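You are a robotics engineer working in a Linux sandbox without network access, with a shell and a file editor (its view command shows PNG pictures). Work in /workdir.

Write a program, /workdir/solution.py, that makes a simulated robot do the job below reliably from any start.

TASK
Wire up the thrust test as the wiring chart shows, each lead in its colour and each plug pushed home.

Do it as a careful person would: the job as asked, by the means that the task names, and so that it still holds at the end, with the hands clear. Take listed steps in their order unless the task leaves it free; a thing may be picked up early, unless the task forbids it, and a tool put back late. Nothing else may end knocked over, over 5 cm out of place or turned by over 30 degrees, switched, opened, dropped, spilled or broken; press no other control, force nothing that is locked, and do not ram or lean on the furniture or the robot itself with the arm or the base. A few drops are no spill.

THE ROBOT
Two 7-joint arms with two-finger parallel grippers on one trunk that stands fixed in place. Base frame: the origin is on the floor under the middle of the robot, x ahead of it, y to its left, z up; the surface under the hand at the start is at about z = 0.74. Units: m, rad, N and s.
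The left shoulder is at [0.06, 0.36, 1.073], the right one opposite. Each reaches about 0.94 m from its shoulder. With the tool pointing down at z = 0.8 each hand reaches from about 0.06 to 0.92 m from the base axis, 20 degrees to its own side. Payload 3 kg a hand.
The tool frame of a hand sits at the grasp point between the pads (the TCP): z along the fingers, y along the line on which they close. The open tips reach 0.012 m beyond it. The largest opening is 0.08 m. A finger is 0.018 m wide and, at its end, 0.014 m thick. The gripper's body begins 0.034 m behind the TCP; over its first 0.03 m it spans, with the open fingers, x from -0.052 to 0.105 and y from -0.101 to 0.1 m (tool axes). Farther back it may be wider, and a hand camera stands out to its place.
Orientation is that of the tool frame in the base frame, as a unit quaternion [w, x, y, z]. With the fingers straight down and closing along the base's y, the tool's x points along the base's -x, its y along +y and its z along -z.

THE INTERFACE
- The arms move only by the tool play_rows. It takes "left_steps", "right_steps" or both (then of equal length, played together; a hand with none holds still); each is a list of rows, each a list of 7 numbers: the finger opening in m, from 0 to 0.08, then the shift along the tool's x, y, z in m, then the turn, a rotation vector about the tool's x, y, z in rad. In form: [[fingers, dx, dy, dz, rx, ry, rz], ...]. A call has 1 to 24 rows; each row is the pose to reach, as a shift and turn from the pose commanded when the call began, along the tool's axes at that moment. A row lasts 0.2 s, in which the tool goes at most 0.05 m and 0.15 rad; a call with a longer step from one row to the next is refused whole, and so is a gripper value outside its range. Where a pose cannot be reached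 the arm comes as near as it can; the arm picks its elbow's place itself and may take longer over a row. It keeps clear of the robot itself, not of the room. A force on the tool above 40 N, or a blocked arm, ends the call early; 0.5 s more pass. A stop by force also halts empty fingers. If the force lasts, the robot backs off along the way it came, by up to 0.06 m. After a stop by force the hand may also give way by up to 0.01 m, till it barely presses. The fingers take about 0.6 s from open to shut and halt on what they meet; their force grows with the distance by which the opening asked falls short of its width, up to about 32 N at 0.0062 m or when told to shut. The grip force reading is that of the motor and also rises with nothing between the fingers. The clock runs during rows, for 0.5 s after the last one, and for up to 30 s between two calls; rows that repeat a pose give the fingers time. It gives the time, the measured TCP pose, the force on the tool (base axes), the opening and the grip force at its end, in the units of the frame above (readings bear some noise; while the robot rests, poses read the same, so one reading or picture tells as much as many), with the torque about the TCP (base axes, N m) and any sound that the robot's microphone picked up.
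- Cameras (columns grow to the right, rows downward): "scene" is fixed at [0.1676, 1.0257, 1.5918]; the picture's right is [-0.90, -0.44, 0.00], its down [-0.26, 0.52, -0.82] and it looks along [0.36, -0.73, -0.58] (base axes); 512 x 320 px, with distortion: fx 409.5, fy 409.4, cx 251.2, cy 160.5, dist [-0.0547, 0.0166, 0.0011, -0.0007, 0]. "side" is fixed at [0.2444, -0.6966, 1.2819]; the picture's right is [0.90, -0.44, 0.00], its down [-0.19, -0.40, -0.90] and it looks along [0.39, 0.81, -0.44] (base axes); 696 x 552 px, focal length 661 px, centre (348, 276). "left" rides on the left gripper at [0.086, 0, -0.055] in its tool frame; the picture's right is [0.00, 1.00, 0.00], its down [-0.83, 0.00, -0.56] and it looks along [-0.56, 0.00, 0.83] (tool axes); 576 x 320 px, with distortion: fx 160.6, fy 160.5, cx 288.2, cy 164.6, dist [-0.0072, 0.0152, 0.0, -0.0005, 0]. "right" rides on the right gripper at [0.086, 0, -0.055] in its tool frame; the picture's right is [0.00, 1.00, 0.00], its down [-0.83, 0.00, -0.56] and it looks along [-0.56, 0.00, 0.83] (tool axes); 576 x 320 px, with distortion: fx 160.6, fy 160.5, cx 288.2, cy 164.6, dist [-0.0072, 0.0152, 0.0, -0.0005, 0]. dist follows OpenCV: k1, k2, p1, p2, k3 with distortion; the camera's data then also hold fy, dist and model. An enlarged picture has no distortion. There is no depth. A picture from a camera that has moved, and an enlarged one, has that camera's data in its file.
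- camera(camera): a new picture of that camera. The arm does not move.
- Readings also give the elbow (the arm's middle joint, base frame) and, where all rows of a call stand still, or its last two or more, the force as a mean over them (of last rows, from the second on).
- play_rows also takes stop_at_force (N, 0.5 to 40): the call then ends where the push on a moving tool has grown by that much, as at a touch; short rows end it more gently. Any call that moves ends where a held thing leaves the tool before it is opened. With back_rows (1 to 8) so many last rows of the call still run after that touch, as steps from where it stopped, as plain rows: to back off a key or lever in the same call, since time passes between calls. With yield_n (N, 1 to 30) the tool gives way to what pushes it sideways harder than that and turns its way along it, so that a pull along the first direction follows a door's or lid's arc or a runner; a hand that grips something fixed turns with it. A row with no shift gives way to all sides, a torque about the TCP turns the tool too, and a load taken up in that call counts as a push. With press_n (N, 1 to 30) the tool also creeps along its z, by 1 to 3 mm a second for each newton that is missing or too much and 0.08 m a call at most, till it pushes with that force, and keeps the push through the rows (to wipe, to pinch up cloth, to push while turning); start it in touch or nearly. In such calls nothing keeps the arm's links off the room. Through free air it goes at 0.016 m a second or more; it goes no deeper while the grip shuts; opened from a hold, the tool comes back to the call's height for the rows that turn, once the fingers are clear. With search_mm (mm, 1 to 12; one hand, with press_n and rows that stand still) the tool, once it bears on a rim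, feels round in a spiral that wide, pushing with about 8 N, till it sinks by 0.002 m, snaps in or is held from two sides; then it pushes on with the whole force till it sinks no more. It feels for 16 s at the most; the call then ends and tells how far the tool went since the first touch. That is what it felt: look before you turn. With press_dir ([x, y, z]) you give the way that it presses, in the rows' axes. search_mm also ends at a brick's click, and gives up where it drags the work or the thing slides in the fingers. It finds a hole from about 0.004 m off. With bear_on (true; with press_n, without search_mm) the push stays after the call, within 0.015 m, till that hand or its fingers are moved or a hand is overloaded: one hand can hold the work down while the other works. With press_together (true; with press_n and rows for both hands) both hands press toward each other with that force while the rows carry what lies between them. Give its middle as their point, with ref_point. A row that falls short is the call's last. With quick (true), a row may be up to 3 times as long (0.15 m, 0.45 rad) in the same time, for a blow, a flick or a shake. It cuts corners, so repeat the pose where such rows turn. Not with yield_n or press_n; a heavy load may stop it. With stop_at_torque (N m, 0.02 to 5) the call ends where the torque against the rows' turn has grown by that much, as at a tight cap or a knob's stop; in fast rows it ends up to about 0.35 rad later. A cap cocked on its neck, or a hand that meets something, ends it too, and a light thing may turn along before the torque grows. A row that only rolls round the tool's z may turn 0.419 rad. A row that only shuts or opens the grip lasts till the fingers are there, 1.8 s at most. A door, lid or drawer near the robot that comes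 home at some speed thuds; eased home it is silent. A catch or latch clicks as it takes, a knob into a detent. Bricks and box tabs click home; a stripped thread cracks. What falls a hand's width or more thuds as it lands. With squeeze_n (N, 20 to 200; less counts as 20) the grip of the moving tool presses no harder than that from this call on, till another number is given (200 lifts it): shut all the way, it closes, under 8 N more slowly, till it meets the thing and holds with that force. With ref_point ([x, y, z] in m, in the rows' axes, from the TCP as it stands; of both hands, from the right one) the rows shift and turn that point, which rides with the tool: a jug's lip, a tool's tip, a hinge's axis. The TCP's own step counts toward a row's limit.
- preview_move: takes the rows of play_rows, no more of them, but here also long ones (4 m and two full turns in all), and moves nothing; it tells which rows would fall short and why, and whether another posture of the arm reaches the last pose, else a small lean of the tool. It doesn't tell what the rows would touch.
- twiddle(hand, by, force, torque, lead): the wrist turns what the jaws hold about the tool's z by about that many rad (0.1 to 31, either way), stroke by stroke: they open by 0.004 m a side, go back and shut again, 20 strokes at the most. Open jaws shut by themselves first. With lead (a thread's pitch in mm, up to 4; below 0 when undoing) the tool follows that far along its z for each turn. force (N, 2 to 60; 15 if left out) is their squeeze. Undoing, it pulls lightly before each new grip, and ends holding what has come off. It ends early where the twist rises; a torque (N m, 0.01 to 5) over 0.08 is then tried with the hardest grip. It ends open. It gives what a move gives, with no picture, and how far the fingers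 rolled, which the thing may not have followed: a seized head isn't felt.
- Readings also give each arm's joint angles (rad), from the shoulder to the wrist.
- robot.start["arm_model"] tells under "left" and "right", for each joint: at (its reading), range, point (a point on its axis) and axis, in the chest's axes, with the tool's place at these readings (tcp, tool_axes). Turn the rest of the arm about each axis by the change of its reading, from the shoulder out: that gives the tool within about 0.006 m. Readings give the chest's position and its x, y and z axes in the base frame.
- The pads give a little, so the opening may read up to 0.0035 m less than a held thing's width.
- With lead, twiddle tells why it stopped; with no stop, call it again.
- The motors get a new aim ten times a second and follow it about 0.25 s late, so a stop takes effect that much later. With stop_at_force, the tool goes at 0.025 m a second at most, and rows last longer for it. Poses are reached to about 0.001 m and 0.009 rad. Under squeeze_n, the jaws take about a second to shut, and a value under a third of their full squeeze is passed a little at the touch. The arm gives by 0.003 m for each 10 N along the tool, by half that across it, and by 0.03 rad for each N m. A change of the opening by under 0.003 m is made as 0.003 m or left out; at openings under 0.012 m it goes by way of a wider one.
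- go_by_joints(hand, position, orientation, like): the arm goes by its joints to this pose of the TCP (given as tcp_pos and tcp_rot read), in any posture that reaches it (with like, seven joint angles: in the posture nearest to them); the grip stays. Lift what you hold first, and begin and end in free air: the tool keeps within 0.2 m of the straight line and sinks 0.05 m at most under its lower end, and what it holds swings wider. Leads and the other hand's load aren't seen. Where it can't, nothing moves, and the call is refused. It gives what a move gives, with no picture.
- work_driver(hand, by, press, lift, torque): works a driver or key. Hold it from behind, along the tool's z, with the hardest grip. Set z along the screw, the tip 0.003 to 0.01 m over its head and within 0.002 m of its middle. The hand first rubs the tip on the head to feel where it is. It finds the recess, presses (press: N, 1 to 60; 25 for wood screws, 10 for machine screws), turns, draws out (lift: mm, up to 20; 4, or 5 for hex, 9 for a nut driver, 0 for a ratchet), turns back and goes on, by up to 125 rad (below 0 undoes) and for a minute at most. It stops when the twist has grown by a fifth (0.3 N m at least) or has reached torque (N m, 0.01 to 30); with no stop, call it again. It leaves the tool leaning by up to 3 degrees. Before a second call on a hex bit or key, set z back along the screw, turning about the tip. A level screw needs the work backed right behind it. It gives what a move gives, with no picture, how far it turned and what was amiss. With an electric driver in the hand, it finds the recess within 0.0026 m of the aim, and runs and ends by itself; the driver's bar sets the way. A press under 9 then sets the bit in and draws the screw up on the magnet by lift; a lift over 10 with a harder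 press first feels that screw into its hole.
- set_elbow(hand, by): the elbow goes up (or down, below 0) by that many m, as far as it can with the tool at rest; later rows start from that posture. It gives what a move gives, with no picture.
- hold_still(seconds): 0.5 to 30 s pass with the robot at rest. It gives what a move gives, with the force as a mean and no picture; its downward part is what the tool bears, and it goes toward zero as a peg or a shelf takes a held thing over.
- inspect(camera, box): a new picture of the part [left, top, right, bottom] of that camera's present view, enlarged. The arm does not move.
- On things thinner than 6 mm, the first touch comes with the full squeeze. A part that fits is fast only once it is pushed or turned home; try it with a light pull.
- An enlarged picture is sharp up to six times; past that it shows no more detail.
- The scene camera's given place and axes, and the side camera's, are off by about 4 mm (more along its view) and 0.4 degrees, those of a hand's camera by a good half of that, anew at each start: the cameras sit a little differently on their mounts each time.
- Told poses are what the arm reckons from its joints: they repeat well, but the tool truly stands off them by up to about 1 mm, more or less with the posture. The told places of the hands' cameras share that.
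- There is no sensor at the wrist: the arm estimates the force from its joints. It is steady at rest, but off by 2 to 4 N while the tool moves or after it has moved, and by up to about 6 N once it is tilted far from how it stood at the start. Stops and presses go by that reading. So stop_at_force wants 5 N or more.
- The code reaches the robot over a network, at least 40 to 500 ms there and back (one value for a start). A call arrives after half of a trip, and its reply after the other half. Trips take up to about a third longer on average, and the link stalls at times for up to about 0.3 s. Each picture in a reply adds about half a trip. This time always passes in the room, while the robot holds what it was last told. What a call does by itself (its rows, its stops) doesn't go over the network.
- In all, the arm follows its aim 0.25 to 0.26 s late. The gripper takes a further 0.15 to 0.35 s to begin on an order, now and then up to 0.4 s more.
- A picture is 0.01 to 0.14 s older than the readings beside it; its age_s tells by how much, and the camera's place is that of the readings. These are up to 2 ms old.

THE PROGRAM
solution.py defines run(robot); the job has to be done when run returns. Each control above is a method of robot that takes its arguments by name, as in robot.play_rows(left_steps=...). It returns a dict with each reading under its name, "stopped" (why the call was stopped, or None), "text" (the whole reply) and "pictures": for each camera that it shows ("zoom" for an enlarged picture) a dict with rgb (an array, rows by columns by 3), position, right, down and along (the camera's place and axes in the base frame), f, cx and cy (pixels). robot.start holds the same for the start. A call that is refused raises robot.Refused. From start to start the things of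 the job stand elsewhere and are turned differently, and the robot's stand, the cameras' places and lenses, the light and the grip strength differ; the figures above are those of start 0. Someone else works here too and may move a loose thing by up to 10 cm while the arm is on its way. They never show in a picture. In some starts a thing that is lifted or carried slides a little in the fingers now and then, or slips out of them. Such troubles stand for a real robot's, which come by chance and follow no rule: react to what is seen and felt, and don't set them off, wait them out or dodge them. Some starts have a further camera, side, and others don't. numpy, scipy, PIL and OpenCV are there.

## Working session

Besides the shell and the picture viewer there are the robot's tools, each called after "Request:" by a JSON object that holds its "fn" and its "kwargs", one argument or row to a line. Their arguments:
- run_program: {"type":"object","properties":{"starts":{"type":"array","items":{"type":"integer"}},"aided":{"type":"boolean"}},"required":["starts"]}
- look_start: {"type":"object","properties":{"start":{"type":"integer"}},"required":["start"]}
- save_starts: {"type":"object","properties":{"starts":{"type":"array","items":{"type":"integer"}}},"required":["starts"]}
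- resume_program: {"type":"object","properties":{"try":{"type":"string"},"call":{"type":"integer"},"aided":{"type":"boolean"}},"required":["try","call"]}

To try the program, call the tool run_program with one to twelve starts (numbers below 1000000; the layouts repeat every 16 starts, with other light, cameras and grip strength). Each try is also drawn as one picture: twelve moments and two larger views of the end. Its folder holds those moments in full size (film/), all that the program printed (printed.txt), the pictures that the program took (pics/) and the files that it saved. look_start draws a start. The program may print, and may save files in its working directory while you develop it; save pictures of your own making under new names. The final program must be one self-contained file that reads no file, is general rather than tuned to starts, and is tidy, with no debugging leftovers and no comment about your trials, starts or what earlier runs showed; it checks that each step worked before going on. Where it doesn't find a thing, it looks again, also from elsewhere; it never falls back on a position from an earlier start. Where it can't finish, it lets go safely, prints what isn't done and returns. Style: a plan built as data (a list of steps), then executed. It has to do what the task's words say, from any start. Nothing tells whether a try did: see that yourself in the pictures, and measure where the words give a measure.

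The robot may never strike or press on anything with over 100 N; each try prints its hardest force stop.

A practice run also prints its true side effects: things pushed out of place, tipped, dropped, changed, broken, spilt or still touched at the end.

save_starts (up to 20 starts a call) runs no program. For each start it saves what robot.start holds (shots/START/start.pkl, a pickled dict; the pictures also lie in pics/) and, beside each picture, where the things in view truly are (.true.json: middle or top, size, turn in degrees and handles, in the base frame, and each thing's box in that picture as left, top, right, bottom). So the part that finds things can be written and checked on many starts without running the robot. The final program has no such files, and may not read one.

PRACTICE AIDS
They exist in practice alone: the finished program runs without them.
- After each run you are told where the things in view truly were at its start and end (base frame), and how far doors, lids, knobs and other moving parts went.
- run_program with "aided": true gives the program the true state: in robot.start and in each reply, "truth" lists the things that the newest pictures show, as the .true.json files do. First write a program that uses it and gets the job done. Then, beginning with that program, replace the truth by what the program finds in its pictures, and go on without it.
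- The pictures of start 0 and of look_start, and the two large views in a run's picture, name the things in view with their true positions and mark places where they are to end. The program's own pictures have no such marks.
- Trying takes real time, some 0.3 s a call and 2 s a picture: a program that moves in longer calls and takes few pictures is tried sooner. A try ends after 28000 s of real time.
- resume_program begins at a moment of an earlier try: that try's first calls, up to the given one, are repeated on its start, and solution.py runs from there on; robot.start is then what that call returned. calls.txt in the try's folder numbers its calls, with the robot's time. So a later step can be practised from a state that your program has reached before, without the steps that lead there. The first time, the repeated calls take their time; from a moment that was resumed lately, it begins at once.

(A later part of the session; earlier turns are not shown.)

```bash
cd /workdir; ls -la --time-style=full-iso runs/012_*/notes.txt | cut -c 25-; for s in 3 21 42 63; do echo == $s; cut -c1-130 runs/012_start$s/notes.txt; done
```

```text
 5428 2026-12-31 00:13:57.808119125 +0000 runs/012_start21/notes.txt
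 5731 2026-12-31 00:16:38.355158057 +0000 runs/012_start3/notes.txt
 4166 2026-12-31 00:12:51.602372091 +0000 runs/012_start42/notes.txt
 5144 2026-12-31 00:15:07.679152380 +0000 runs/012_start63/notes.txt
== 3
[69 75s]    pale left [0.87 0.87]
[69 75s]    pale right [0.56 0.96 0.97 0.62]
[75 81s]    pale [0.92 0.62 0.52 0.92] 0.8
[75 81s] grey pull back 0.135 aside -0.043 at 37 of 70, best 37
[91 110s] black pull back 0.107 aside 0.066 at 32 of 70, best 32
[107 138s]    pale [0.6  0.93 0.62] 0.8
[107 138s] grey -> 11: gap 0.158 left -0.315 yaw 1 z 0.746 clutter 15.75
[107 138s]    rearrange behind 0.050 allowed 8 cost 0.63 by [-0.08  -0.03  -0.004] turn 18 -> gap 0.240 left -0.330 yaw 19
[122 169s]    pale [0.62 0.62] 0.8
[122 169s] grey -> 11: gap 0.239 left -0.329 yaw 17 z 0.747 clutter 2.25
[132 185s]    lean 22.4 hold [-15.6   0.   15.8] fingers 7.5
[135 194s]    touch 6.8 [ 2. -1. -2.] 
[136 196s]    weak 6.7 [-0. -0. -2.] 
[143 203s]    seat pale out 5.7 share 0.75 [0.31, 0.75, 0.72, 0.28, 0.19]
[148 213s]    sleeve 0.0053
[149 215s]    push 6.8 [-2.  0.  1.]  True
[150 218s]    push 0.7 [-26.  -2.   1.] snap False
[159 229s]    pale [0.93 0.91 0.57] 0.8
[159 229s] grey -> 13: gap 0.178 left -0.385 yaw -90 z 0.748 clutter 54.0
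[159 229s]    rearrange behind 0.050 allowed 8 cost 0.62 by [-0.073  0.044 -0.003] turn 54 -> gap 0.211 left -0.322 yaw -36
[174 260s]    pale [0.88 0.56 0.88] 0.8
[174 260s] grey -> 13: gap 0.244 left -0.314 yaw -89 z 0.748 clutter 22.5
[174 260s]    rearrange behind 0.154 allowed 8 cost 1.60 by [ 0.11   0.007 -0.003] turn -32 -> gap 0.194 left -0.257 yaw -121
[189 288s]    pale [0.86 0.92 0.48] 0.8
[189 288s] grey -> 13: gap 0.171 left -0.243 yaw -87 z 0.744 clutter 173.25
[189 288s]    rearrange behind 0.050 allowed 8 cost 0.76 by [-0.078  0.033 -0.004] turn 54 -> gap 0.212 left -0.186 yaw -33
[204 315s]    pale [0.9  0.43 0.41 0.84] 0.67
[204 315s] grey -> 13: gap 0.234 left -0.195 yaw -84 z 0.747 clutter 128.25
[204 315s]    rearrange behind 0.082 allowed 8 cost 1.62 by [ 0.085 -0.009 -0.004] turn -63 -> gap 0.225 left -0.166 yaw -147
[213 337s] Setback: the grey lead is not plugged in yet.
[219 344s]    pale [0.47] 0.67
[219 344s] grey -> 13: gap 0.220 left -0.197 yaw -79 z 0.745 clutter 180.0
[219 344s]    rearrange behind 0.086 allowed 8 cost 1.21 by [ 0.011  0.038 -0.005] turn 0 -> gap 0.208 left -0.159 yaw -79
[234 367s]    pale [0.51 0.08] 0.67
[234 367s] grey -> 13: gap 0.212 left -0.160 yaw -86 z 0.746 clutter 193.5
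[234 367s]    rearrange behind 0.094 allowed 8 cost 1.67 by [ 0.04  -0.005 -0.003] turn -29 -> gap 0.210 left -0.145 yaw -115
[249 393s]    pale [0.42 0.2 ] 0.67
[249 393s] grey -> 13: gap 0.212 left -0.160 yaw -90 z 0.746 clutter 159.75
[249 393s]    rearrange behind 0.054 allowed 8 cost 1.17 by [ 0.024  0.055 -0.003] turn -16 -> gap 0.202 left -0.102 yaw -106
[264 420s]    pale [0.46 0.75] 0.67
[264 420s] grey -> 13: gap 0.211 left -0.098 yaw -121 z 0.747 clutter 171.0
[264 420s]    rearrange behind 0.094 allowed 8 cost 1.69 by [ 0.06   0.005 -0.003] turn -22 -> gap 0.170 left -0.067 yaw -142
[279 445s]    pale [0.86 0.5  0.47 0.42 0.22] 0.67
[279 445s] grey -> 13: gap 0.210 left -0.098 yaw -126 z 0.745 clutter 6.75
[290 477s]    lean 22.4 hold [-15.9   0.   15. ] fingers 9.2
[293 486s]    touch 3.5 [ 3.  0. -3.] 
[294 488s]    weak 3.4 [ 0. -0. -2.] 
[301 496s]    seat pale out 2.9 share 0.88 [0.88, 0.88, 0.62, 0.22, 0.06]
[306 507s]    sleeve 0.0056
[307 509s]    push 4.8 [-1. -1. -2.]  True
[308 512s]    push -0.1 [-28.  -1.   2.] snap False
[318 525s] black -> 3: gap 0.156 left 0.281 yaw -4 z 0.745 clutter 0.0
[328 540s]    lean 23.2 hold [-15.7   0.   15.9] fingers 7.4
[331 550s]    touch 6.1 [1. 2. 0.] 
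[332 551s]    weak 6.1 [-1.  3.  1.] 
[339 558s]    seat black out 5.2 share 0.59 [0.28, 0.59, 0.59, 0.16, 0.12]
[344 568s]    sleeve 0.0056
[345 570s]    push 7.5 [-0.  2.  2.]  True
[346 574s]    push -0.0 [-25.   4.   4.] snap False
[355 586s] black -> 1: gap 0.175 left 0.356 yaw 89 z 0.746 clutter 0.0
[355 586s]    rearrange behind 0.017 allowed 8 cost 0.00 by [ 0.028 -0.052 -0.006] turn -89 -> gap 0.130 left 0.288 yaw 0
[374 616s] black -> 1: gap 0.132 left 0.298 yaw 44 z 0.745 clutter 0.0
[384 634s]    lean 24.0 hold [-15.4   0.   14.8] fingers 5.4
[387 643s]    touch 14.1 [2. 0. 1.] 
[388 646s]    search [ 7.6  0.1 -0.7] [0. 1. 2.]  True
[389 647s]    weak 7.6 [0. 1. 2.] 
[396 654s]    seat black out 5.8 share 0.97 [0.5, 0.97, 0.97, 0.16, 0.28]
[401 665s]    sleeve 0.0059
[402 667s]    push 7.9 [-1.  0.  2.]  True
[403 671s]    push 5.0 [-2.  2.  2.]  True
[410 679s]    seat black out 5.5 share 0.97 [0.44, 0.97, 0.97, 0.16, 0.25]
[415 689s]    sleeve 0.0056
[416 692s]    push 7.8 [-2.  3.  5.]  True
[417 695s]    push 4.9 [-4.  3.  3.]  True
[424 703s]    seat black out 5.4 share 0.97 [0.44, 0.97, 0.97, 0.16, 0.25]
[429 713s]    sleeve 0.0059
[430 716s]    push 7.4 [0. 1. 3.]  True
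[431 719s]    push 5.4 [0. 2. 3.]  True
[434 723s] Setback: the black plug did not stay in supply -.
[452 743s] black -> 1: gap 0.081 left 0.608 yaw -4 z 0.738 clutter 6.75
[457 748s] Setback: the black plug is no longer where it was seen.
[462 754s]    seat black out -0.6 share 0.97 [0.97, 0.38, 0.22, 0.16, 0.12]
[467 762s]    seat pale out -0.5 share 0.88 [0.88, 0.59, 0.25, 0.19, 0.03]
[471 764s]    seat pale out -1.6 share 0.75 [0.75, 0.31, 0.19, 0.09, 0.09]
[472 767s] Not done: the red lead is not plugged into supply +; the red lead is not plugged into controller +; the black lead is n
== 21
[69 72s]    pale left [0.66 0.66]
[69 72s]    pale right [0.7  0.7  0.5  0.45]
[75 80s]    pale [0.75 0.75 0.47 0.42] 0.64
[75 80s] grey pull back 0.143 aside -0.070 at 71 of 96, best 71
[98 116s]    pale [0.41 0.4  0.74 0.74] 0.61
[98 116s] grey -> 11: gap 0.020 left -0.206 yaw -4 z 0.748 clutter 2.25
[98 116s] grey -> 13: gap 0.022 left -0.258 yaw -4 z 0.747 clutter 0.0
[98 116s]    rearrange behind 0.226 allowed 8 cost 0.96 by [-0.022 -0.138 -0.003] turn 38 -> gap 0.097 left -0.272 yaw 34
[113 139s]    pale [0.73 0.51 0.51] 0.61
[113 139s] grey -> 11: gap 0.105 left -0.239 yaw 47 z 0.746 clutter 92.25
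[113 139s] grey -> 13: gap 0.080 left -0.297 yaw 49 z 0.747 clutter 69.75
[113 139s]    rearrange behind 0.058 allowed 8 cost 0.66 by [-0.067  0.087 -0.003] turn -89 -> gap 0.168 left -0.233 yaw -42
[128 165s]    pale [0.7  0.5  0.7  0.54] 0.63
[128 165s] grey -> 11: gap 0.155 left -0.227 yaw -30 z 0.746 clutter 78.75
[128 165s] grey -> 13: gap 0.074 left -0.300 yaw 8 z 0.748 clutter 2.25
[138 180s]    lean 22.4 hold [-15.5   0.   14.9] fingers 7.9
[141 188s]    touch 8.4 [ 3. -2. -2.] 
[142 190s]    weak 5.4 [-0. -3. -2.] 
[149 198s]    seat pale out 4.9 share 0.88 [0.41, 0.88, 0.88, 0.22, 0.16]
[154 208s]    sleeve 0.0058
[155 211s]    push 5.8 [ 2.  1. -1.]  True
[156 214s]    push 3.9 [-1.  0.  0.]  True
[163 221s]    seat pale out 4.5 share 0.78 [0.44, 0.78, 0.78, 0.16, 0.16]
[168 230s]    sleeve 0.0055
[169 233s]    push 6.9 [-2. -1.  2.]  True
[170 236s]    push 5.0 [ 2. -0.  2.]  True
[177 243s]    seat pale out 4.5 share 0.62 [0.41, 0.62, 0.38, 0.22, 0.19]
[182 253s]    sleeve 0.0055
[183 255s]    push 6.3 [-1. -1.  2.]  True
[184 259s]    push 2.5 [-4. -2.  2.]  True
[187 264s] Setback: the grey plug did not stay in console LOAD.
[193 269s]    pale [0.55 0.76] 0.63
[199 275s]    pale [0.76 0.54 0.76] 0.63
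[199 275s] grey -> 11: gap 0.135 left -0.214 yaw 23 z 0.744 clutter 33.75
[199 275s]    rearrange behind 0.110 allowed 8 cost 0.70 by [-0.02  -0.057 -0.003] turn 10 -> gap 0.169 left -0.260 yaw 34
[214 300s]    pale [0.67 0.58 0.67] 0.63
[220 306s]    pale [0.71 0.56 0.71] 0.63
[220 306s] grey -> 11: gap 0.180 left -0.254 yaw 59 z 0.748 clutter 20.25
[220 306s]    rearrange behind 0.102 allowed 8 cost 0.75 by [-0.077 -0.117 -0.003] turn -17 -> gap 0.233 left -0.382 yaw 42
[235 333s]    pale [0.6  0.77 0.57] 0.63
[235 333s] grey -> 11: gap 0.242 left -0.377 yaw 48 z 0.747 clutter 6.75
[245 350s]    lean 27.4 hold [-15.1   0.   15.4] fingers 6.8
[248 359s]    touch 5.3 [ 1. -1. -2.] 
[249 361s]    weak 5.2 [-0. -1. -2.] 
[256 369s]    seat pale out 5.0 share 1.00 [0.59, 1.0, 1.0, 0.25, 0.12]
[261 379s]    sleeve 0.0058
[262 382s]    push 5.9 [1. 0. 0.]  True
[263 385s]    push 0.9 [-27.  -3.   3.] snap False
[272 397s]    pale [0.54] 0.63
[272 397s] grey -> 13: gap 0.081 left -0.390 yaw -44 z 0.750 clutter 69.75
[272 397s]    rearrange behind 0.054 allowed 8 cost 0.46 by [-0.084  0.01  -0.019] turn 35 -> gap 0.150 left -0.352 yaw -9
[287 428s]    pale [0.71 0.71] 0.63
[293 433s]    pale [0.49 0.76] 0.63
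[299 439s]    pale [0.76 0.76 0.51] 0.63
[299 439s] grey -> 13: gap 0.202 left -0.369 yaw -66 z 0.750 clutter 38.25
[299 439s]    rearrange behind 0.102 allowed 8 cost 0.86 by [ 0.109  0.017 -0.023] turn -56 -> gap 0.172 left -0.315 yaw -122
[314 466s]    pale [0.69 0.69 0.5 ] 0.63
[314 466s] grey -> 13: gap 0.169 left -0.322 yaw -124 z 0.750 clutter 42.75
[314 466s]    rearrange behind 0.054 allowed 8 cost 0.65 by [-0.078  0.077 -0.02 ] turn 74 -> gap 0.182 left -0.242 yaw -50
[323 487s] Setback: the grey lead is not plugged in yet.
[330 497s] black -> 3: gap 0.138 left 0.272 yaw -8 z 0.744 clutter 0.0
[340 512s]    lean 23.3 hold [-15.7   0.   15.2] fingers 6.9
[343 522s]    touch 7.2 [-6.  1. -3.] 
[344 523s]    weak 7.1 [-5.  2. -3.] 
[351 530s]    seat black out 6.1 share 0.78 [0.34, 0.72, 0.78, 0.25, 0.22]
[356 540s]    sleeve 0.0058
[357 542s]    push 8.1 [-1.  1. -2.]  True
[358 545s]    push 5.5 [-4.  2. -2.]  True
[365 553s]    seat black out 5.7 share 0.81 [0.5, 0.81, 0.78, 0.19, 0.22]
[370 563s]    sleeve 0.0058
[371 565s]    push 5.8 [-4.  2. -0.]  True
[372 568s]    push -0.1 [-28.   6.   4.] snap False
[381 580s] black -> 1: gap 0.132 left 0.326 yaw 72 z 0.746 clutter 0.0
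[391 600s]    lean 24.1 hold [-15.9   0.   15.1] fingers 7.3
[394 609s]    touch 12.4 [ 2. -0. -5.] 
[395 616s]    search [8.5 0.  0.2] [-1.  0. -4.]  True
[396 617s]    weak 8.5 [-3.  0. -3.] 
[403 624s]    seat black out 5.7 share 0.91 [0.38, 0.91, 0.84, 0.22, 0.12]
[408 634s]    sleeve 0.0058
[409 636s]    push 6.3 [-2. -1. -3.]  True
[410 640s]    push 0.6 [-31.   2.   0.] snap False
[417 648s]    seat black out -0.8 share 0.84 [0.84, 0.38, 0.16, 0.16, 0.09]
[421 650s]    seat black out -0.3 share 0.78 [0.72, 0.78, 0.28, 0.12, 0.09]
[426 659s]    seat pale out -0.4 share 1.00 [1.0, 0.94, 0.25, 0.09, 0.06]
[427 662s] Not done: the red lead is not plugged into supply +; the red lead is not plugged into controller +; the yellow lead is 
== 42
[69 88s]    pale left [1.1  1.09]
[69 88s]    pale right [0.68 1.   1.   0.69]
[75 96s]    pale [0.65 0.62 0.96 0.95 0.94] 0.87
[75 96s] grey pull back 0.108 aside 0.033 at 32 of 70, best 32
[91 125s] black pull back 0.106 aside 0.053 at 37 of 70, best 37
[107 156s]    pale [0.67 0.63 0.96 0.96] 0.84
[107 156s] grey -> 13: gap 0.154 left -0.357 yaw 3 z 0.747 clutter 0.0
[117 172s]    lean 21.9 hold [-16.   0.  16.] fingers 7.3
[120 182s]    touch 9.1 [ 0. -1.  1.] 
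[121 184s]    weak 9.1 [-1. -0.  2.] 
[128 192s]    seat pale out 9.1 share 0.91 [0.41, 0.47, 0.91, 0.81, 0.22]
[133 203s]    sleeve 0.0058
[134 206s]    push 8.4 [-4.  1.  3.]  True
[135 210s]    push 5.7 [-4.  1.  2.]  True
[142 218s]    seat pale out 6.1 share 1.00 [0.56, 1.0, 1.0, 0.28, 0.22]
[147 230s]    sleeve 0.0058
[148 232s]    push 8.2 [-2. -1.  3.]  True
[149 236s]    push 8.0 [-1. -2.  4.]  True
[156 244s]    seat pale out 6.2 share 1.00 [0.44, 1.0, 1.0, 0.31, 0.16]
[161 255s]    sleeve 0.0058
[162 257s]    push 8.0 [-1. -0.  4.]  True
[163 261s]    push 6.3 [-1. -0.  2.]  True
[166 266s] Setback: the grey plug did not stay in console LOAD.
[172 272s]    pale [0.63 0.95 0.95] 0.84
[178 281s]    pale [0.65 0.95 0.96] 0.84
[178 281s] grey -> 11: gap 0.171 left -0.271 yaw 75 z 0.746 clutter 0.0
[188 302s]    lean 25.5 hold [-15.6   0.   14.7] fingers 6.6
[191 311s]    touch 9.7 [ 2.  0. -0.] 
[192 313s]    weak 9.6 [-2.  0.  0.] 
[199 321s]    seat pale out 7.5 share 0.75 [0.41, 0.75, 0.72, 0.34, 0.25]
[204 333s]    sleeve 0.0058
[205 336s]    push 8.8 [-2. -0.  1.]  True
[206 339s]    push 7.8 [-4. -1.  2.]  True
[213 348s]    seat pale out 6.3 share 1.00 [0.53, 1.0, 1.0, 0.47, 0.12]
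[218 359s]    sleeve 0.0054
[219 361s]    push 8.9 [-2.  1.  2.]  True
[220 365s]    push 7.0 [-0.  1.  1.]  True
[227 373s]    seat pale out 4.9 share 0.72 [0.47, 0.69, 0.72, 0.28, 0.16]
[232 384s]    sleeve 0.0053
[233 387s]    push 8.0 [-2.  0.  4.]  True
[234 390s]    push 7.7 [-1. -0.  2.]  True
[237 395s] Setback: the grey plug did not stay in stand LOAD.
[244 405s] black -> 3: gap 0.159 left 0.288 yaw -2 z 0.745 clutter 0.0
[254 423s]    lean 23.1 hold [-15.3   0.   15.1] fingers 7.3
[257 433s]    touch 6.9 [-0. -0.  0.] 
[258 435s]    weak 6.6 [-0. -1. -0.] 
[265 443s]    seat black out 4.8 share 1.00 [0.5, 1.0, 0.97, 0.25, 0.22]
[270 454s]    sleeve 0.0054
[271 456s]    push 6.6 [-2.  1.  1.]  True
[272 460s]    push 5.8 [-2.  1.  2.]  True
[279 468s]    seat black out 4.3 share 1.00 [0.66, 1.0, 1.0, 0.22, 0.12]
[284 480s]    sleeve 0.0056
[285 482s]    push 5.5 [-0.  0.  1.]  True
[286 486s]    push 0.4 [-25.   2.   4.] snap False
[295 498s] black -> 1: gap 0.173 left 0.361 yaw 87 z 0.746 clutter 0.0
[295 498s]    rearrange behind 0.017 allowed 8 cost 0.00 by [-0.018 -0.056 -0.006] turn -87 -> gap 0.175 left 0.288 yaw 0
[314 533s] black -> 1: gap 0.177 left 0.300 yaw 46 z 0.745 clutter 0.0
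[314 533s]    rearrange behind 0.017 allowed 8 cost 0.00 by [ 0.041  0.    -0.005] turn -46 -> gap 0.130 left 0.288 yaw 0
[333 565s] black -> 1: gap 0.130 left 0.293 yaw 21 z 0.745 clutter 0.0
[343 585s]    lean 23.1 hold [-15.5   0.   15.1] fingers 7.3
[346 595s]    touch 8.2 [ 3. -2. -2.] 
[347 597s]    weak 5.8 [-1. -1. -1.] 
[354 606s]    seat black out 4.1 share 0.94 [0.56, 0.94, 0.88, 0.25, 0.31]
[359 617s]    sleeve 0.0056
[360 620s]    push 5.7 [ 1. -1.  1.]  True
[361 624s]    push 1.7 [-27.   1.   6.] snap False
[368 632s]    seat black out -1.0 share 0.91 [0.91, 0.66, 0.19, 0.09, 0.09]
[372 636s]    seat black out -1.1 share 0.97 [0.97, 0.25, 0.31, 0.12, 0.09]
[373 639s] Not done: the red lead is not plugged into supply +; the red lead is not plugged into controller +; the yellow lead is 
== 63
[69 78s]    pale left [1.19]
[69 78s]    pale right [1.09 1.09 0.56 0.61 0.27]
[69 78s] Setback: the white and the grey lead were not told apart.
[95 114s]    pale left [1.2]
[95 114s]    pale right [1.09 1.1  0.58 0.54]
[101 122s]    pale [1.02 1.06 0.49 0.55] 0.83
[101 122s] grey pull back 0.123 aside -0.070 at 39 of 71, best 39
[117 152s] black pull back 0.094 aside 0.054 at 33 of 69, best 33
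[133 180s]    pale [0.65 1.05 0.55] 0.83
[133 180s] grey -> 11: gap 0.132 left -0.290 yaw 2 z 0.748 clutter 162.0
[133 180s]    rearrange behind 0.098 allowed 8 cost 0.73 by [-0.099  0.099 -0.005] turn -32 -> gap 0.250 left -0.241 yaw -30
[148 211s]    pale [0.58 0.46 0.77 0.72] 0.67
[148 211s] grey -> 13: gap 0.249 left -0.307 yaw -36 z 0.748 clutter 15.75
[148 211s] grey -> 11: gap 0.254 left -0.242 yaw -36 z 0.745 clutter 213.75
[148 211s]    rearrange behind 0.050 allowed 8 cost 0.85 by [-0.085 -0.005 -0.006] turn 36 -> gap 0.324 left -0.283 yaw 0
[163 240s]    pale [0.6  0.48 0.88 0.43] 0.55
[163 240s] grey -> 13: gap 0.255 left -0.241 yaw -34 z 0.749 clutter 297.0
[163 240s]    rearrange behind 0.090 allowed 8 cost 1.13 by [-0.019  0.139 -0.004] turn -34 -> gap 0.317 left -0.130 yaw -67
[178 267s]    pale [0.54 0.43] 0.55
[178 267s] grey -> 13: gap 0.360 left -0.195 yaw -69 z 0.748 clutter 0.0
[178 267s]    rearrange behind 0.017 allowed 8 cost 0.00 by [ 0.129 -0.159 -0.008] turn 69 -> gap 0.220 left -0.338 yaw 0
[197 300s]    pale [0.64 1.04 0.59 0.99] 0.85
[197 300s] grey -> 13: gap 0.221 left -0.341 yaw -18 z 0.747 clutter 13.5
[197 300s]    rearrange behind 0.050 allowed 8 cost 0.72 by [-0.085 -0.002 -0.004] turn 18 -> gap 0.303 left -0.327 yaw 0
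[212 322s]    pale [0.62 0.59 0.78] 0.85
[212 322s] grey -> 13: gap 0.319 left -0.345 yaw -42 z 0.748 clutter 76.5
[212 322s]    rearrange behind 0.050 allowed 8 cost 0.99 by [ 0.11   0.087 -0.005] turn -97 -> gap 0.283 left -0.258 yaw -139
[221 345s] Setback: the grey lead is not plugged in yet.
[227 351s]    pale [0.58 0.54 0.74 0.66] 0.85
[227 351s] grey -> 13: gap 0.245 left -0.263 yaw -75 z 0.750 clutter 132.75
[227 351s]    rearrange behind 0.078 allowed 8 cost 0.94 by [-0.079  0.032 -0.003] turn 31 -> gap 0.296 left -0.207 yaw -45
[242 381s]    pale [0.53 0.55 0.55 0.4  0.49] 0.85
[242 381s] grey -> 13: gap 0.283 left -0.189 yaw -25 z 0.748 clutter 54.0
[242 381s]    rearrange behind 0.054 allowed 8 cost 1.12 by [-0.03  -0.106 -0.005] turn 91 -> gap 0.339 left -0.222 yaw 67
[257 410s]    pale [0.6  0.52 0.95 0.63] 0.85
[257 410s] grey -> 13: gap 0.316 left -0.250 yaw 12 z 0.748 clutter 0.0
[267 426s]    lean 19.4 hold [-16.    0.   14.7] fingers 8.1
[270 435s]    touch 8.1 [ 1.  1. -3.] 
[271 437s]    weak 5.8 [-2.  1. -0.] 
[278 445s]    seat pale out 5.5 share 0.69 [0.31, 0.62, 0.69, 0.28, 0.28]
[283 455s]    sleeve 0.0056
[284 457s]    push 7.2 [ 0.  2. -1.]  True
[285 461s]    push 6.6 [-4.  2.  1.]  True
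[292 468s]    seat pale out 4.3 share 0.94 [0.66, 0.94, 0.88, 0.25, 0.06]
[297 478s]    sleeve 0.0058
[298 481s]    push 6.5 [-2.  2.  3.]  True
[299 484s]    push 6.5 [-4.  1.  3.]  True
[306 491s]    seat pale out 4.1 share 0.47 [0.41, 0.47, 0.22, 0.22, 0.28]
[311 504s]    sleeve 0.0061
[312 506s]    push 5.1 [-3.  2.  2.]  True
[313 509s]    push 4.8 [-2.  0.  4.]  True
[316 514s] Setback: the grey plug did not stay in console LOAD.
[323 522s] black -> 3: gap 0.166 left 0.265 yaw -6 z 0.746 clutter 0.0
[333 536s]    lean 23.9 hold [-15.4   0.   15.6] fingers 7.2
[336 545s]    touch 12.8 [ 2. -1. -1.] 
[337 562s]    search [ 5.9  0.7 -1. ] [-9.  3.  5.]  False
[338 564s]    weak 5.8 [-3.  2.  2.] 
[345 571s]    seat black out 4.1 share 0.66 [0.47, 0.66, 0.56, 0.22, 0.19]
[350 582s]    sleeve 0.0052
[351 584s]    push 5.9 [ 0. -1.  1.]  True
[352 588s]    push 0.9 [-3. -3.  0.] snap True
[361 598s] black -> 1: gap 0.169 left 0.336 yaw 86 z 0.746 clutter 0.0
[361 598s]    rearrange behind 0.017 allowed 8 cost 0.00 by [ 0.038 -0.032 -0.006] turn -86 -> gap 0.115 left 0.288 yaw 0
[380 629s] black -> 1: gap 0.117 left 0.297 yaw 39 z 0.747 clutter 0.0
[390 649s]    lean 26.1 hold [-15.5   0.   15.1] fingers 6.7
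[393 658s]    touch 7.9 [ 1. -1. -1.] 
[394 659s]    weak 7.9 [-1. -1.  0.] 
[401 667s]    seat black out 5.5 share 0.75 [0.47, 0.75, 0.75, 0.19, 0.12]
[406 677s]    sleeve 0.0058
[407 679s]    push 5.5 [-1. -0.  0.]  True
[408 683s]    push 0.9 [-4.  1.  1.] snap True
[415 690s]    seat black out -0.7 share 0.66 [0.66, 0.47, 0.22, 0.06, 0.09]
[419 693s]    seat black out -0.7 share 0.75 [0.75, 0.47, 0.19, 0.16, 0.16]
[420 696s] Not done: the red lead is not plugged into supply +; the red lead is not plugged into controller +; the yellow lead is 
```

```bash
cd /workdir; ls; wc -l src/*.py; cat build.sh; cat spy.py devrun.py
```

```text
__pycache__
ba.py
ba2.py
base.py
build.sh
dev.py
devrun.py
exp1.py
exp2.py
exp3.py
exp4.py
fing.py
geo.py
last.sh
mont.py
pics
runs
shots
solution.py
spy.py
src
src_v1
start0
t1.py
t10.py
t11.py
t12.py
t13.py
t14.py
t15.py
t2.py
t3.py
t4.py
t5.py
t6.py
t7.py
t8.py
t9.py
v
  237 src/a_core.py
  206 src/b_panel.py
  363 src/c_leads.py
   47 src/d_bench.py
  625 src/e_job.py
 1478 total
cd /workdir
if [ $# -gt 0 ]; then cat src/[a-y]_*.py "$@" > solution.py; else cat src/[a-y]_*.py | grep -v '# dev$' > solution.py; fi
python3 -m py_compile solution.py

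# ---- development logging
import pickle,time
LIMIT=1300
class Spy:
    def __init__(s,r): s.r=r;s.start=r.start;s.Refused=r.Refused;s.truth=[];s.log=[];s.calls=[];s.tag='';s.last=r.start;s.n=0
    def __getattr__(s,n):
        f=getattr(s.r,n)
        def g(**k):
            if s.last['clock']>LIMIT: raise TimeoutError('dev limit')
            s.n+=1
            o=f(**k)
            if 'clock' in o: s.last=o
            import sys
            fr=sys._getframe(1);st=[]
            while fr and len(st)<8:
                st.append(fr.f_code.co_name);fr=fr.f_back
            if n=='inspect':
                s.truth=o.get('truth',[])
                s.log.append(dict(n=s.n,tag=s.tag,stack=st,side=k['camera'],pic=o['pictures']['zoom'],truth=s.truth,width=s.last.get(k['camera']+'_grip_width')))
            else: s.calls.append(dict(n=s.n,name=n,stack=st,args=k,reply={a:b for a,b in o.items() if a not in('pictures','truth')}))
            return o
        return g
real_run=run
def run(robot):
    spy=Spy(robot);J=[]
    init=Job.__init__
    def init2(s,r): init(s,r);J.append(s)
    Job.__init__=init2
    import builtins
    p=builtins.print;lines=[]
    builtins.print=lambda *a,**k:lines.append('[%d %.0fs] '%(spy.n,spy.last['clock'])+' '.join(map(str,a)))
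    try: real_run(spy)
    except TimeoutError: print('dev limit reached')
    finally:
        builtins.print=p
        open('notes.txt','w').write('\n'.join(lines)+'\n')
        p(len(lines),'lines;',sum('Setback' in l for l in lines),'retries;',lines[-1] if lines else '')
        pickle.dump((spy.log,spy.calls,J[0].bench.__dict__ if J[0].bench else None),open('log.pkl','wb'))
```

```bash
cd /workdir; cat src/a_core.py
```

```text
"""Wires up the thrust test: reads the chart, then plugs in every lead with the hands' cameras as guide."""
from dataclasses import dataclass

import cv2
import numpy as np
from scipy import ndimage
from scipy.optimize import least_squares, linear_sum_assignment
from scipy.spatial.transform import Rotation

X, Y, Z = np.eye(3)
TABLE = 0.74

# The hand camera in the tool frame: its place, and its right, down and along axes as rows.
CAMERA_AT = np.array([0.086, 0.0, -0.055])
CAMERA_AXES = Rotation.from_matrix([[0, 1, 0], [-0.8271, 0, -0.5621], [-0.5621, 0, 0.8271]]).as_matrix()
OPEN = 0.08
FREE_HEIGHT = TABLE + 0.19


class Setback(Exception):
    """A step did not work; it may be tried again."""


def unit(v):
    return np.asarray(v, float) / max(np.linalg.norm(v), 1e-12)


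def wrap(degrees):
    return (degrees + 180) % 360 - 180


def heading(v):
    return float(np.degrees(np.arctan2(v[1], v[0])))


def direction(yaw, rise=0.0):
    a, b = np.broadcast_arrays(np.radians(yaw), np.radians(rise))
    return np.stack([np.cos(a) * np.cos(b), np.sin(a) * np.cos(b), np.sin(b)], -1)


def attitude(yaw, lean):
    """Tool axes with the fingers leaning `lean` degrees from straight down toward `yaw`, the camera behind."""
    return Rotation.from_euler("ZY", [yaw, -lean], degrees=True).as_matrix() @ np.diag([-1.0, 1.0, -1.0])


def sample(image, uv):
    """Interpolated picture values at the pixel places uv (..., 2)."""
    uv = np.asarray(uv, np.float32)
    flat = uv.reshape(-1, 2)
    padded = np.zeros((-(-len(flat) // 1024) * 1024, 2), np.float32)
    padded[:len(flat)] = flat
    out = cv2.remap(image, padded.reshape(-1, 1024, 2), None, cv2.INTER_LINEAR, borderMode=cv2.BORDER_REPLICATE)
    return out.reshape(-1, *image.shape[2:])[:len(flat)].reshape(uv.shape[:-1] + image.shape[2:])


class View:
    """An enlarged picture of a hand camera, with the place of the camera and of the tool that carries it."""

    def __init__(self, picture, mount_error):
        self.rgb = np.asarray(picture["rgb"], np.float32)
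        self.axes = Rotation.from_matrix([picture["right"], picture["down"], picture["along"]]).as_matrix()
        self.f = picture["f"]
        self.centre = np.array([picture["cx"], picture["cy"]])
        self.size = np.array(self.rgb.shape[1::-1])
        self.tool_rot = self.axes.T @ CAMERA_AXES
        self.tool_pos = np.asarray(picture["position"]) - self.tool_rot @ CAMERA_AT
        self.pos = self.tool_pos + self.tool_rot @ (CAMERA_AT + mount_error)

    def project(self, points):
        local = (points - self.pos) @ self.axes.T
        return self.centre + self.f * local[..., :2] / np.maximum(local[..., 2:], 1e-4)

    def contains(self, uv, margin=1.0):
        return np.all((uv >= margin) & (uv <= self.size - 1 - margin), axis=-1)

    def ray(self, uv):
        xy = (np.asarray(uv) - self.centre) / self.f
        return np.concatenate([xy, np.ones(xy.shape[:-1] + (1,))], -1) @ self.axes

    def on_plane(self, uv, point, normal):
        ray = self.ray(uv)
        return self.pos + ray * (((point - self.pos) @ normal) / (ray @ normal))[..., None]

    def rectify(self, origin, per_column, per_row, columns, rows):
        """The picture as it lies on a plane, and where on that plane it shows anything."""
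        u, v = np.meshgrid(np.arange(columns), np.arange(rows))
        uv = self.project(origin + u[..., None] * per_column + v[..., None] * per_row)
        return sample(self.rgb, uv), self.contains(uv)


class Arm:
    """The joints of one arm: which poses it reaches with its elbow up, and with what angles."""

    def __init__(self, start, side):
        model = start["arm_model"][side]
        self.sign = 1 if side == "left" else -1
        chest, origin = np.array(start["chest axes"]), np.array(start["chest position"])
        self.rest, self.limits = np.array(model["at"]), np.array(model["range"]).T + [[0.06], [-0.06]]
        self.points, self.axes = np.array(model["point"]) @ chest + origin, np.array(model["axis"]) @ chest
        self.tcp, self.rot = np.array(model["tcp"]) @ chest + origin, (np.array(model["tool_axes"]) @ chest).T
        self.limits[0, 3] = 0.55

    def pose(self, joints):
        """The tool's place and axes, and how they follow each joint."""
        turns = Rotation.from_rotvec(self.axes * (joints - self.rest)[:, None]).as_matrix()
        rot, shift, points, axes = np.eye(3), np.zeros(3), [], []
        for point, axis, turn in zip(self.points, self.axes, turns):
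            points.append(rot @ point + shift)
            axes.append(rot @ axis)
            rot = rot @ turn
            shift = points[-1] - rot @ point
        pos = rot @ self.tcp + shift
        return pos, rot @ self.rot, np.hstack([np.cross(axes, pos - points), 0.3 * np.array(axes)]).T

    def yaw(self, rot):
        """The heading of an attitude, counted within the range that this wrist turns through."""
        return wrap(heading(rot[:, 1]) - 90 + 60 * self.sign) - 60 * self.sign

    def solve(self, pos, rot):
        """Joint angles for a pose, or None where it is out of reach."""
        joints = self.rest.copy()
        joints[6] += np.radians(self.yaw(rot) - self.yaw(self.rot)) * self.axes[6, 2]
        for _ in range(40):
            at, axes, follows = self.pose(joints)
            error = np.r_[pos - at, 0.3 * Rotation.from_matrix(rot @ axes.T).as_rotvec()]
            if np.linalg.norm(error) < 0.0005:
                return joints
            follows = np.delete(follows, 2, 1)
            change = np.linalg.solve(follows.T @ follows + 1e-4 * np.eye(6), follows.T @ error)
            change *= min(1.0, 0.4 / np.abs(change).max())
            joints = np.clip(joints + np.insert(change, 2, -joints[2]), *self.limits)
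        return None


class Hand:
    """One arm, moved to poses given in the base frame."""

    def __init__(self, robot, side):
        self.robot, self.side = robot, side
        self.arm = Arm(robot.start, side)
        self.lens = robot.start["pictures"][side]
        self.mount_error, self.white = np.zeros(3), np.zeros(3)
        self.opening = OPEN
        self.read(robot.start)
        self.pos, self.rot = self.told_pos, self.told_rot

    def read(self, reply):
        w, x, y, z = reply[self.side + "_tcp_rot"]
        self.told_rot = Rotation.from_quat([x, y, z, w]).as_matrix()
        self.told_pos = np.array(reply[self.side + "_tcp_pos"])
        self.force = np.array(reply[self.side + "_ft_force"])
        self.width = reply[self.side + "_grip_width"]
        self.stopped = reply["stopped"]
        self.heard = str(reply.get("heard") or "")

    def rows(self, poses):
        return [[float(v) for v in (self.opening, *self.rot.T @ (pos - self.pos),
                                    *Rotation.from_matrix(self.rot.T @ rot).as_rotvec())] for pos, rot in poses]

    def play(self, poses, **options):
        """Plays the poses as rows. True if the hand got to the last one."""
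        heard = ""
        for first in range(0, len(poses), 18):
            part = poses[first:first + 18]
            self.read(self.robot.play_rows(**{self.side + "_steps": self.rows(part)}, **options))
            heard = self.heard = heard + self.heard
            self.pos, self.rot = part[-1]
            off = Rotation.from_matrix(self.rot.T @ self.told_rot).magnitude()
            if self.stopped or np.linalg.norm(self.told_pos - self.pos) > 0.004 or off > 0.03:
                self.pos, self.rot = self.told_pos, self.told_rot
                return False
        return True

    def path(self, waypoints, step):
        """Poses along straight lines through the waypoints (place, attitude or None)."""
        poses, pos, rot = [], self.pos, self.rot
        for to_pos, to_rot in waypoints:
            to_pos, to_rot = np.asarray(to_pos, float), rot if to_rot is None else to_rot
            yaw, to_yaw = self.arm.yaw(rot), self.arm.yaw(to_rot)
            spin = Rotation.from_euler("z", to_yaw - yaw, degrees=True)
            rest = Rotation.from_matrix((spin.as_matrix() @ rot).T @ to_rot).as_rotvec()
            angle = np.radians(abs(to_yaw - yaw)) + np.linalg.norm(rest)
            count = int(max(1, np.ceil(np.linalg.norm(to_pos - pos) / step), np.ceil(angle / 0.14)))
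            for share in np.arange(1, count + 1) / count:
                turn = Rotation.from_euler("z", (to_yaw - yaw) * share, degrees=True).as_matrix()
                poses.append((pos + (to_pos - pos) * share,
                              turn @ rot @ Rotation.from_rotvec(rest * share).as_matrix()))
            pos, rot = to_pos, to_rot
        return poses

    def go(self, *waypoints, step=0.045, **options):
        return self.play(self.path(waypoints, step), **options)

    def shift(self, by, **options):
        return self.go((self.pos + by, None), **options)

    def reaches(self, pos, rot):
        return self.arm.solve(pos, rot) is not None

    def rise(self):
        """Straight up to where nothing on the bench is in the way."""
        if self.pos[2] < FREE_HEIGHT - 0.005:
            self.shift(Z * (FREE_HEIGHT - self.pos[2]))

    def travel(self, pos, rot):
        """Through the free air to a pose there, arriving with the elbow up."""
        self.rise()
        joints = self.arm.solve(pos, rot)
        if joints is not None:
            x, y, z, w = Rotation.from_matrix(rot).as_quat()
            try:
                self.read(self.robot.go_by_joints(hand=self.side, position=pos.tolist(), orientation=[w, x, y, z],
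                                                  like=joints.tolist()))
                self.pos, self.rot = self.told_pos, self.told_rot
                if np.linalg.norm(self.pos - pos) < 0.005:
                    return True
            except self.robot.Refused:
                pass
        return self.go((pos, rot))

    def set_fingers(self, opening, **options):
        self.opening = opening
        self.play([(self.pos, self.rot)] * 6, **options)

    def look(self, point, zoom):
        """An enlarged picture around a point. It also tells where the tool stands."""
        local = CAMERA_AXES @ (self.rot.T @ (np.asarray(point) - self.pos) - CAMERA_AT - self.mount_error)
        size = np.array(self.lens["rgb"].shape[1::-1])
        middle = self.lens["f"] * local[:2] / max(local[2], 1e-3) + [self.lens["cx"], self.lens["cy"]]
        half = size / zoom / 2
        middle = np.clip(middle, half, size - half)
        box = [int(round(v)) for v in (*(middle - half), *(middle + half))]
        view = View(self.robot.inspect(camera=self.side, box=box)["pictures"]["zoom"], self.mount_error)
        self.pos, self.rot = view.tool_pos, view.tool_rot
        return view
```

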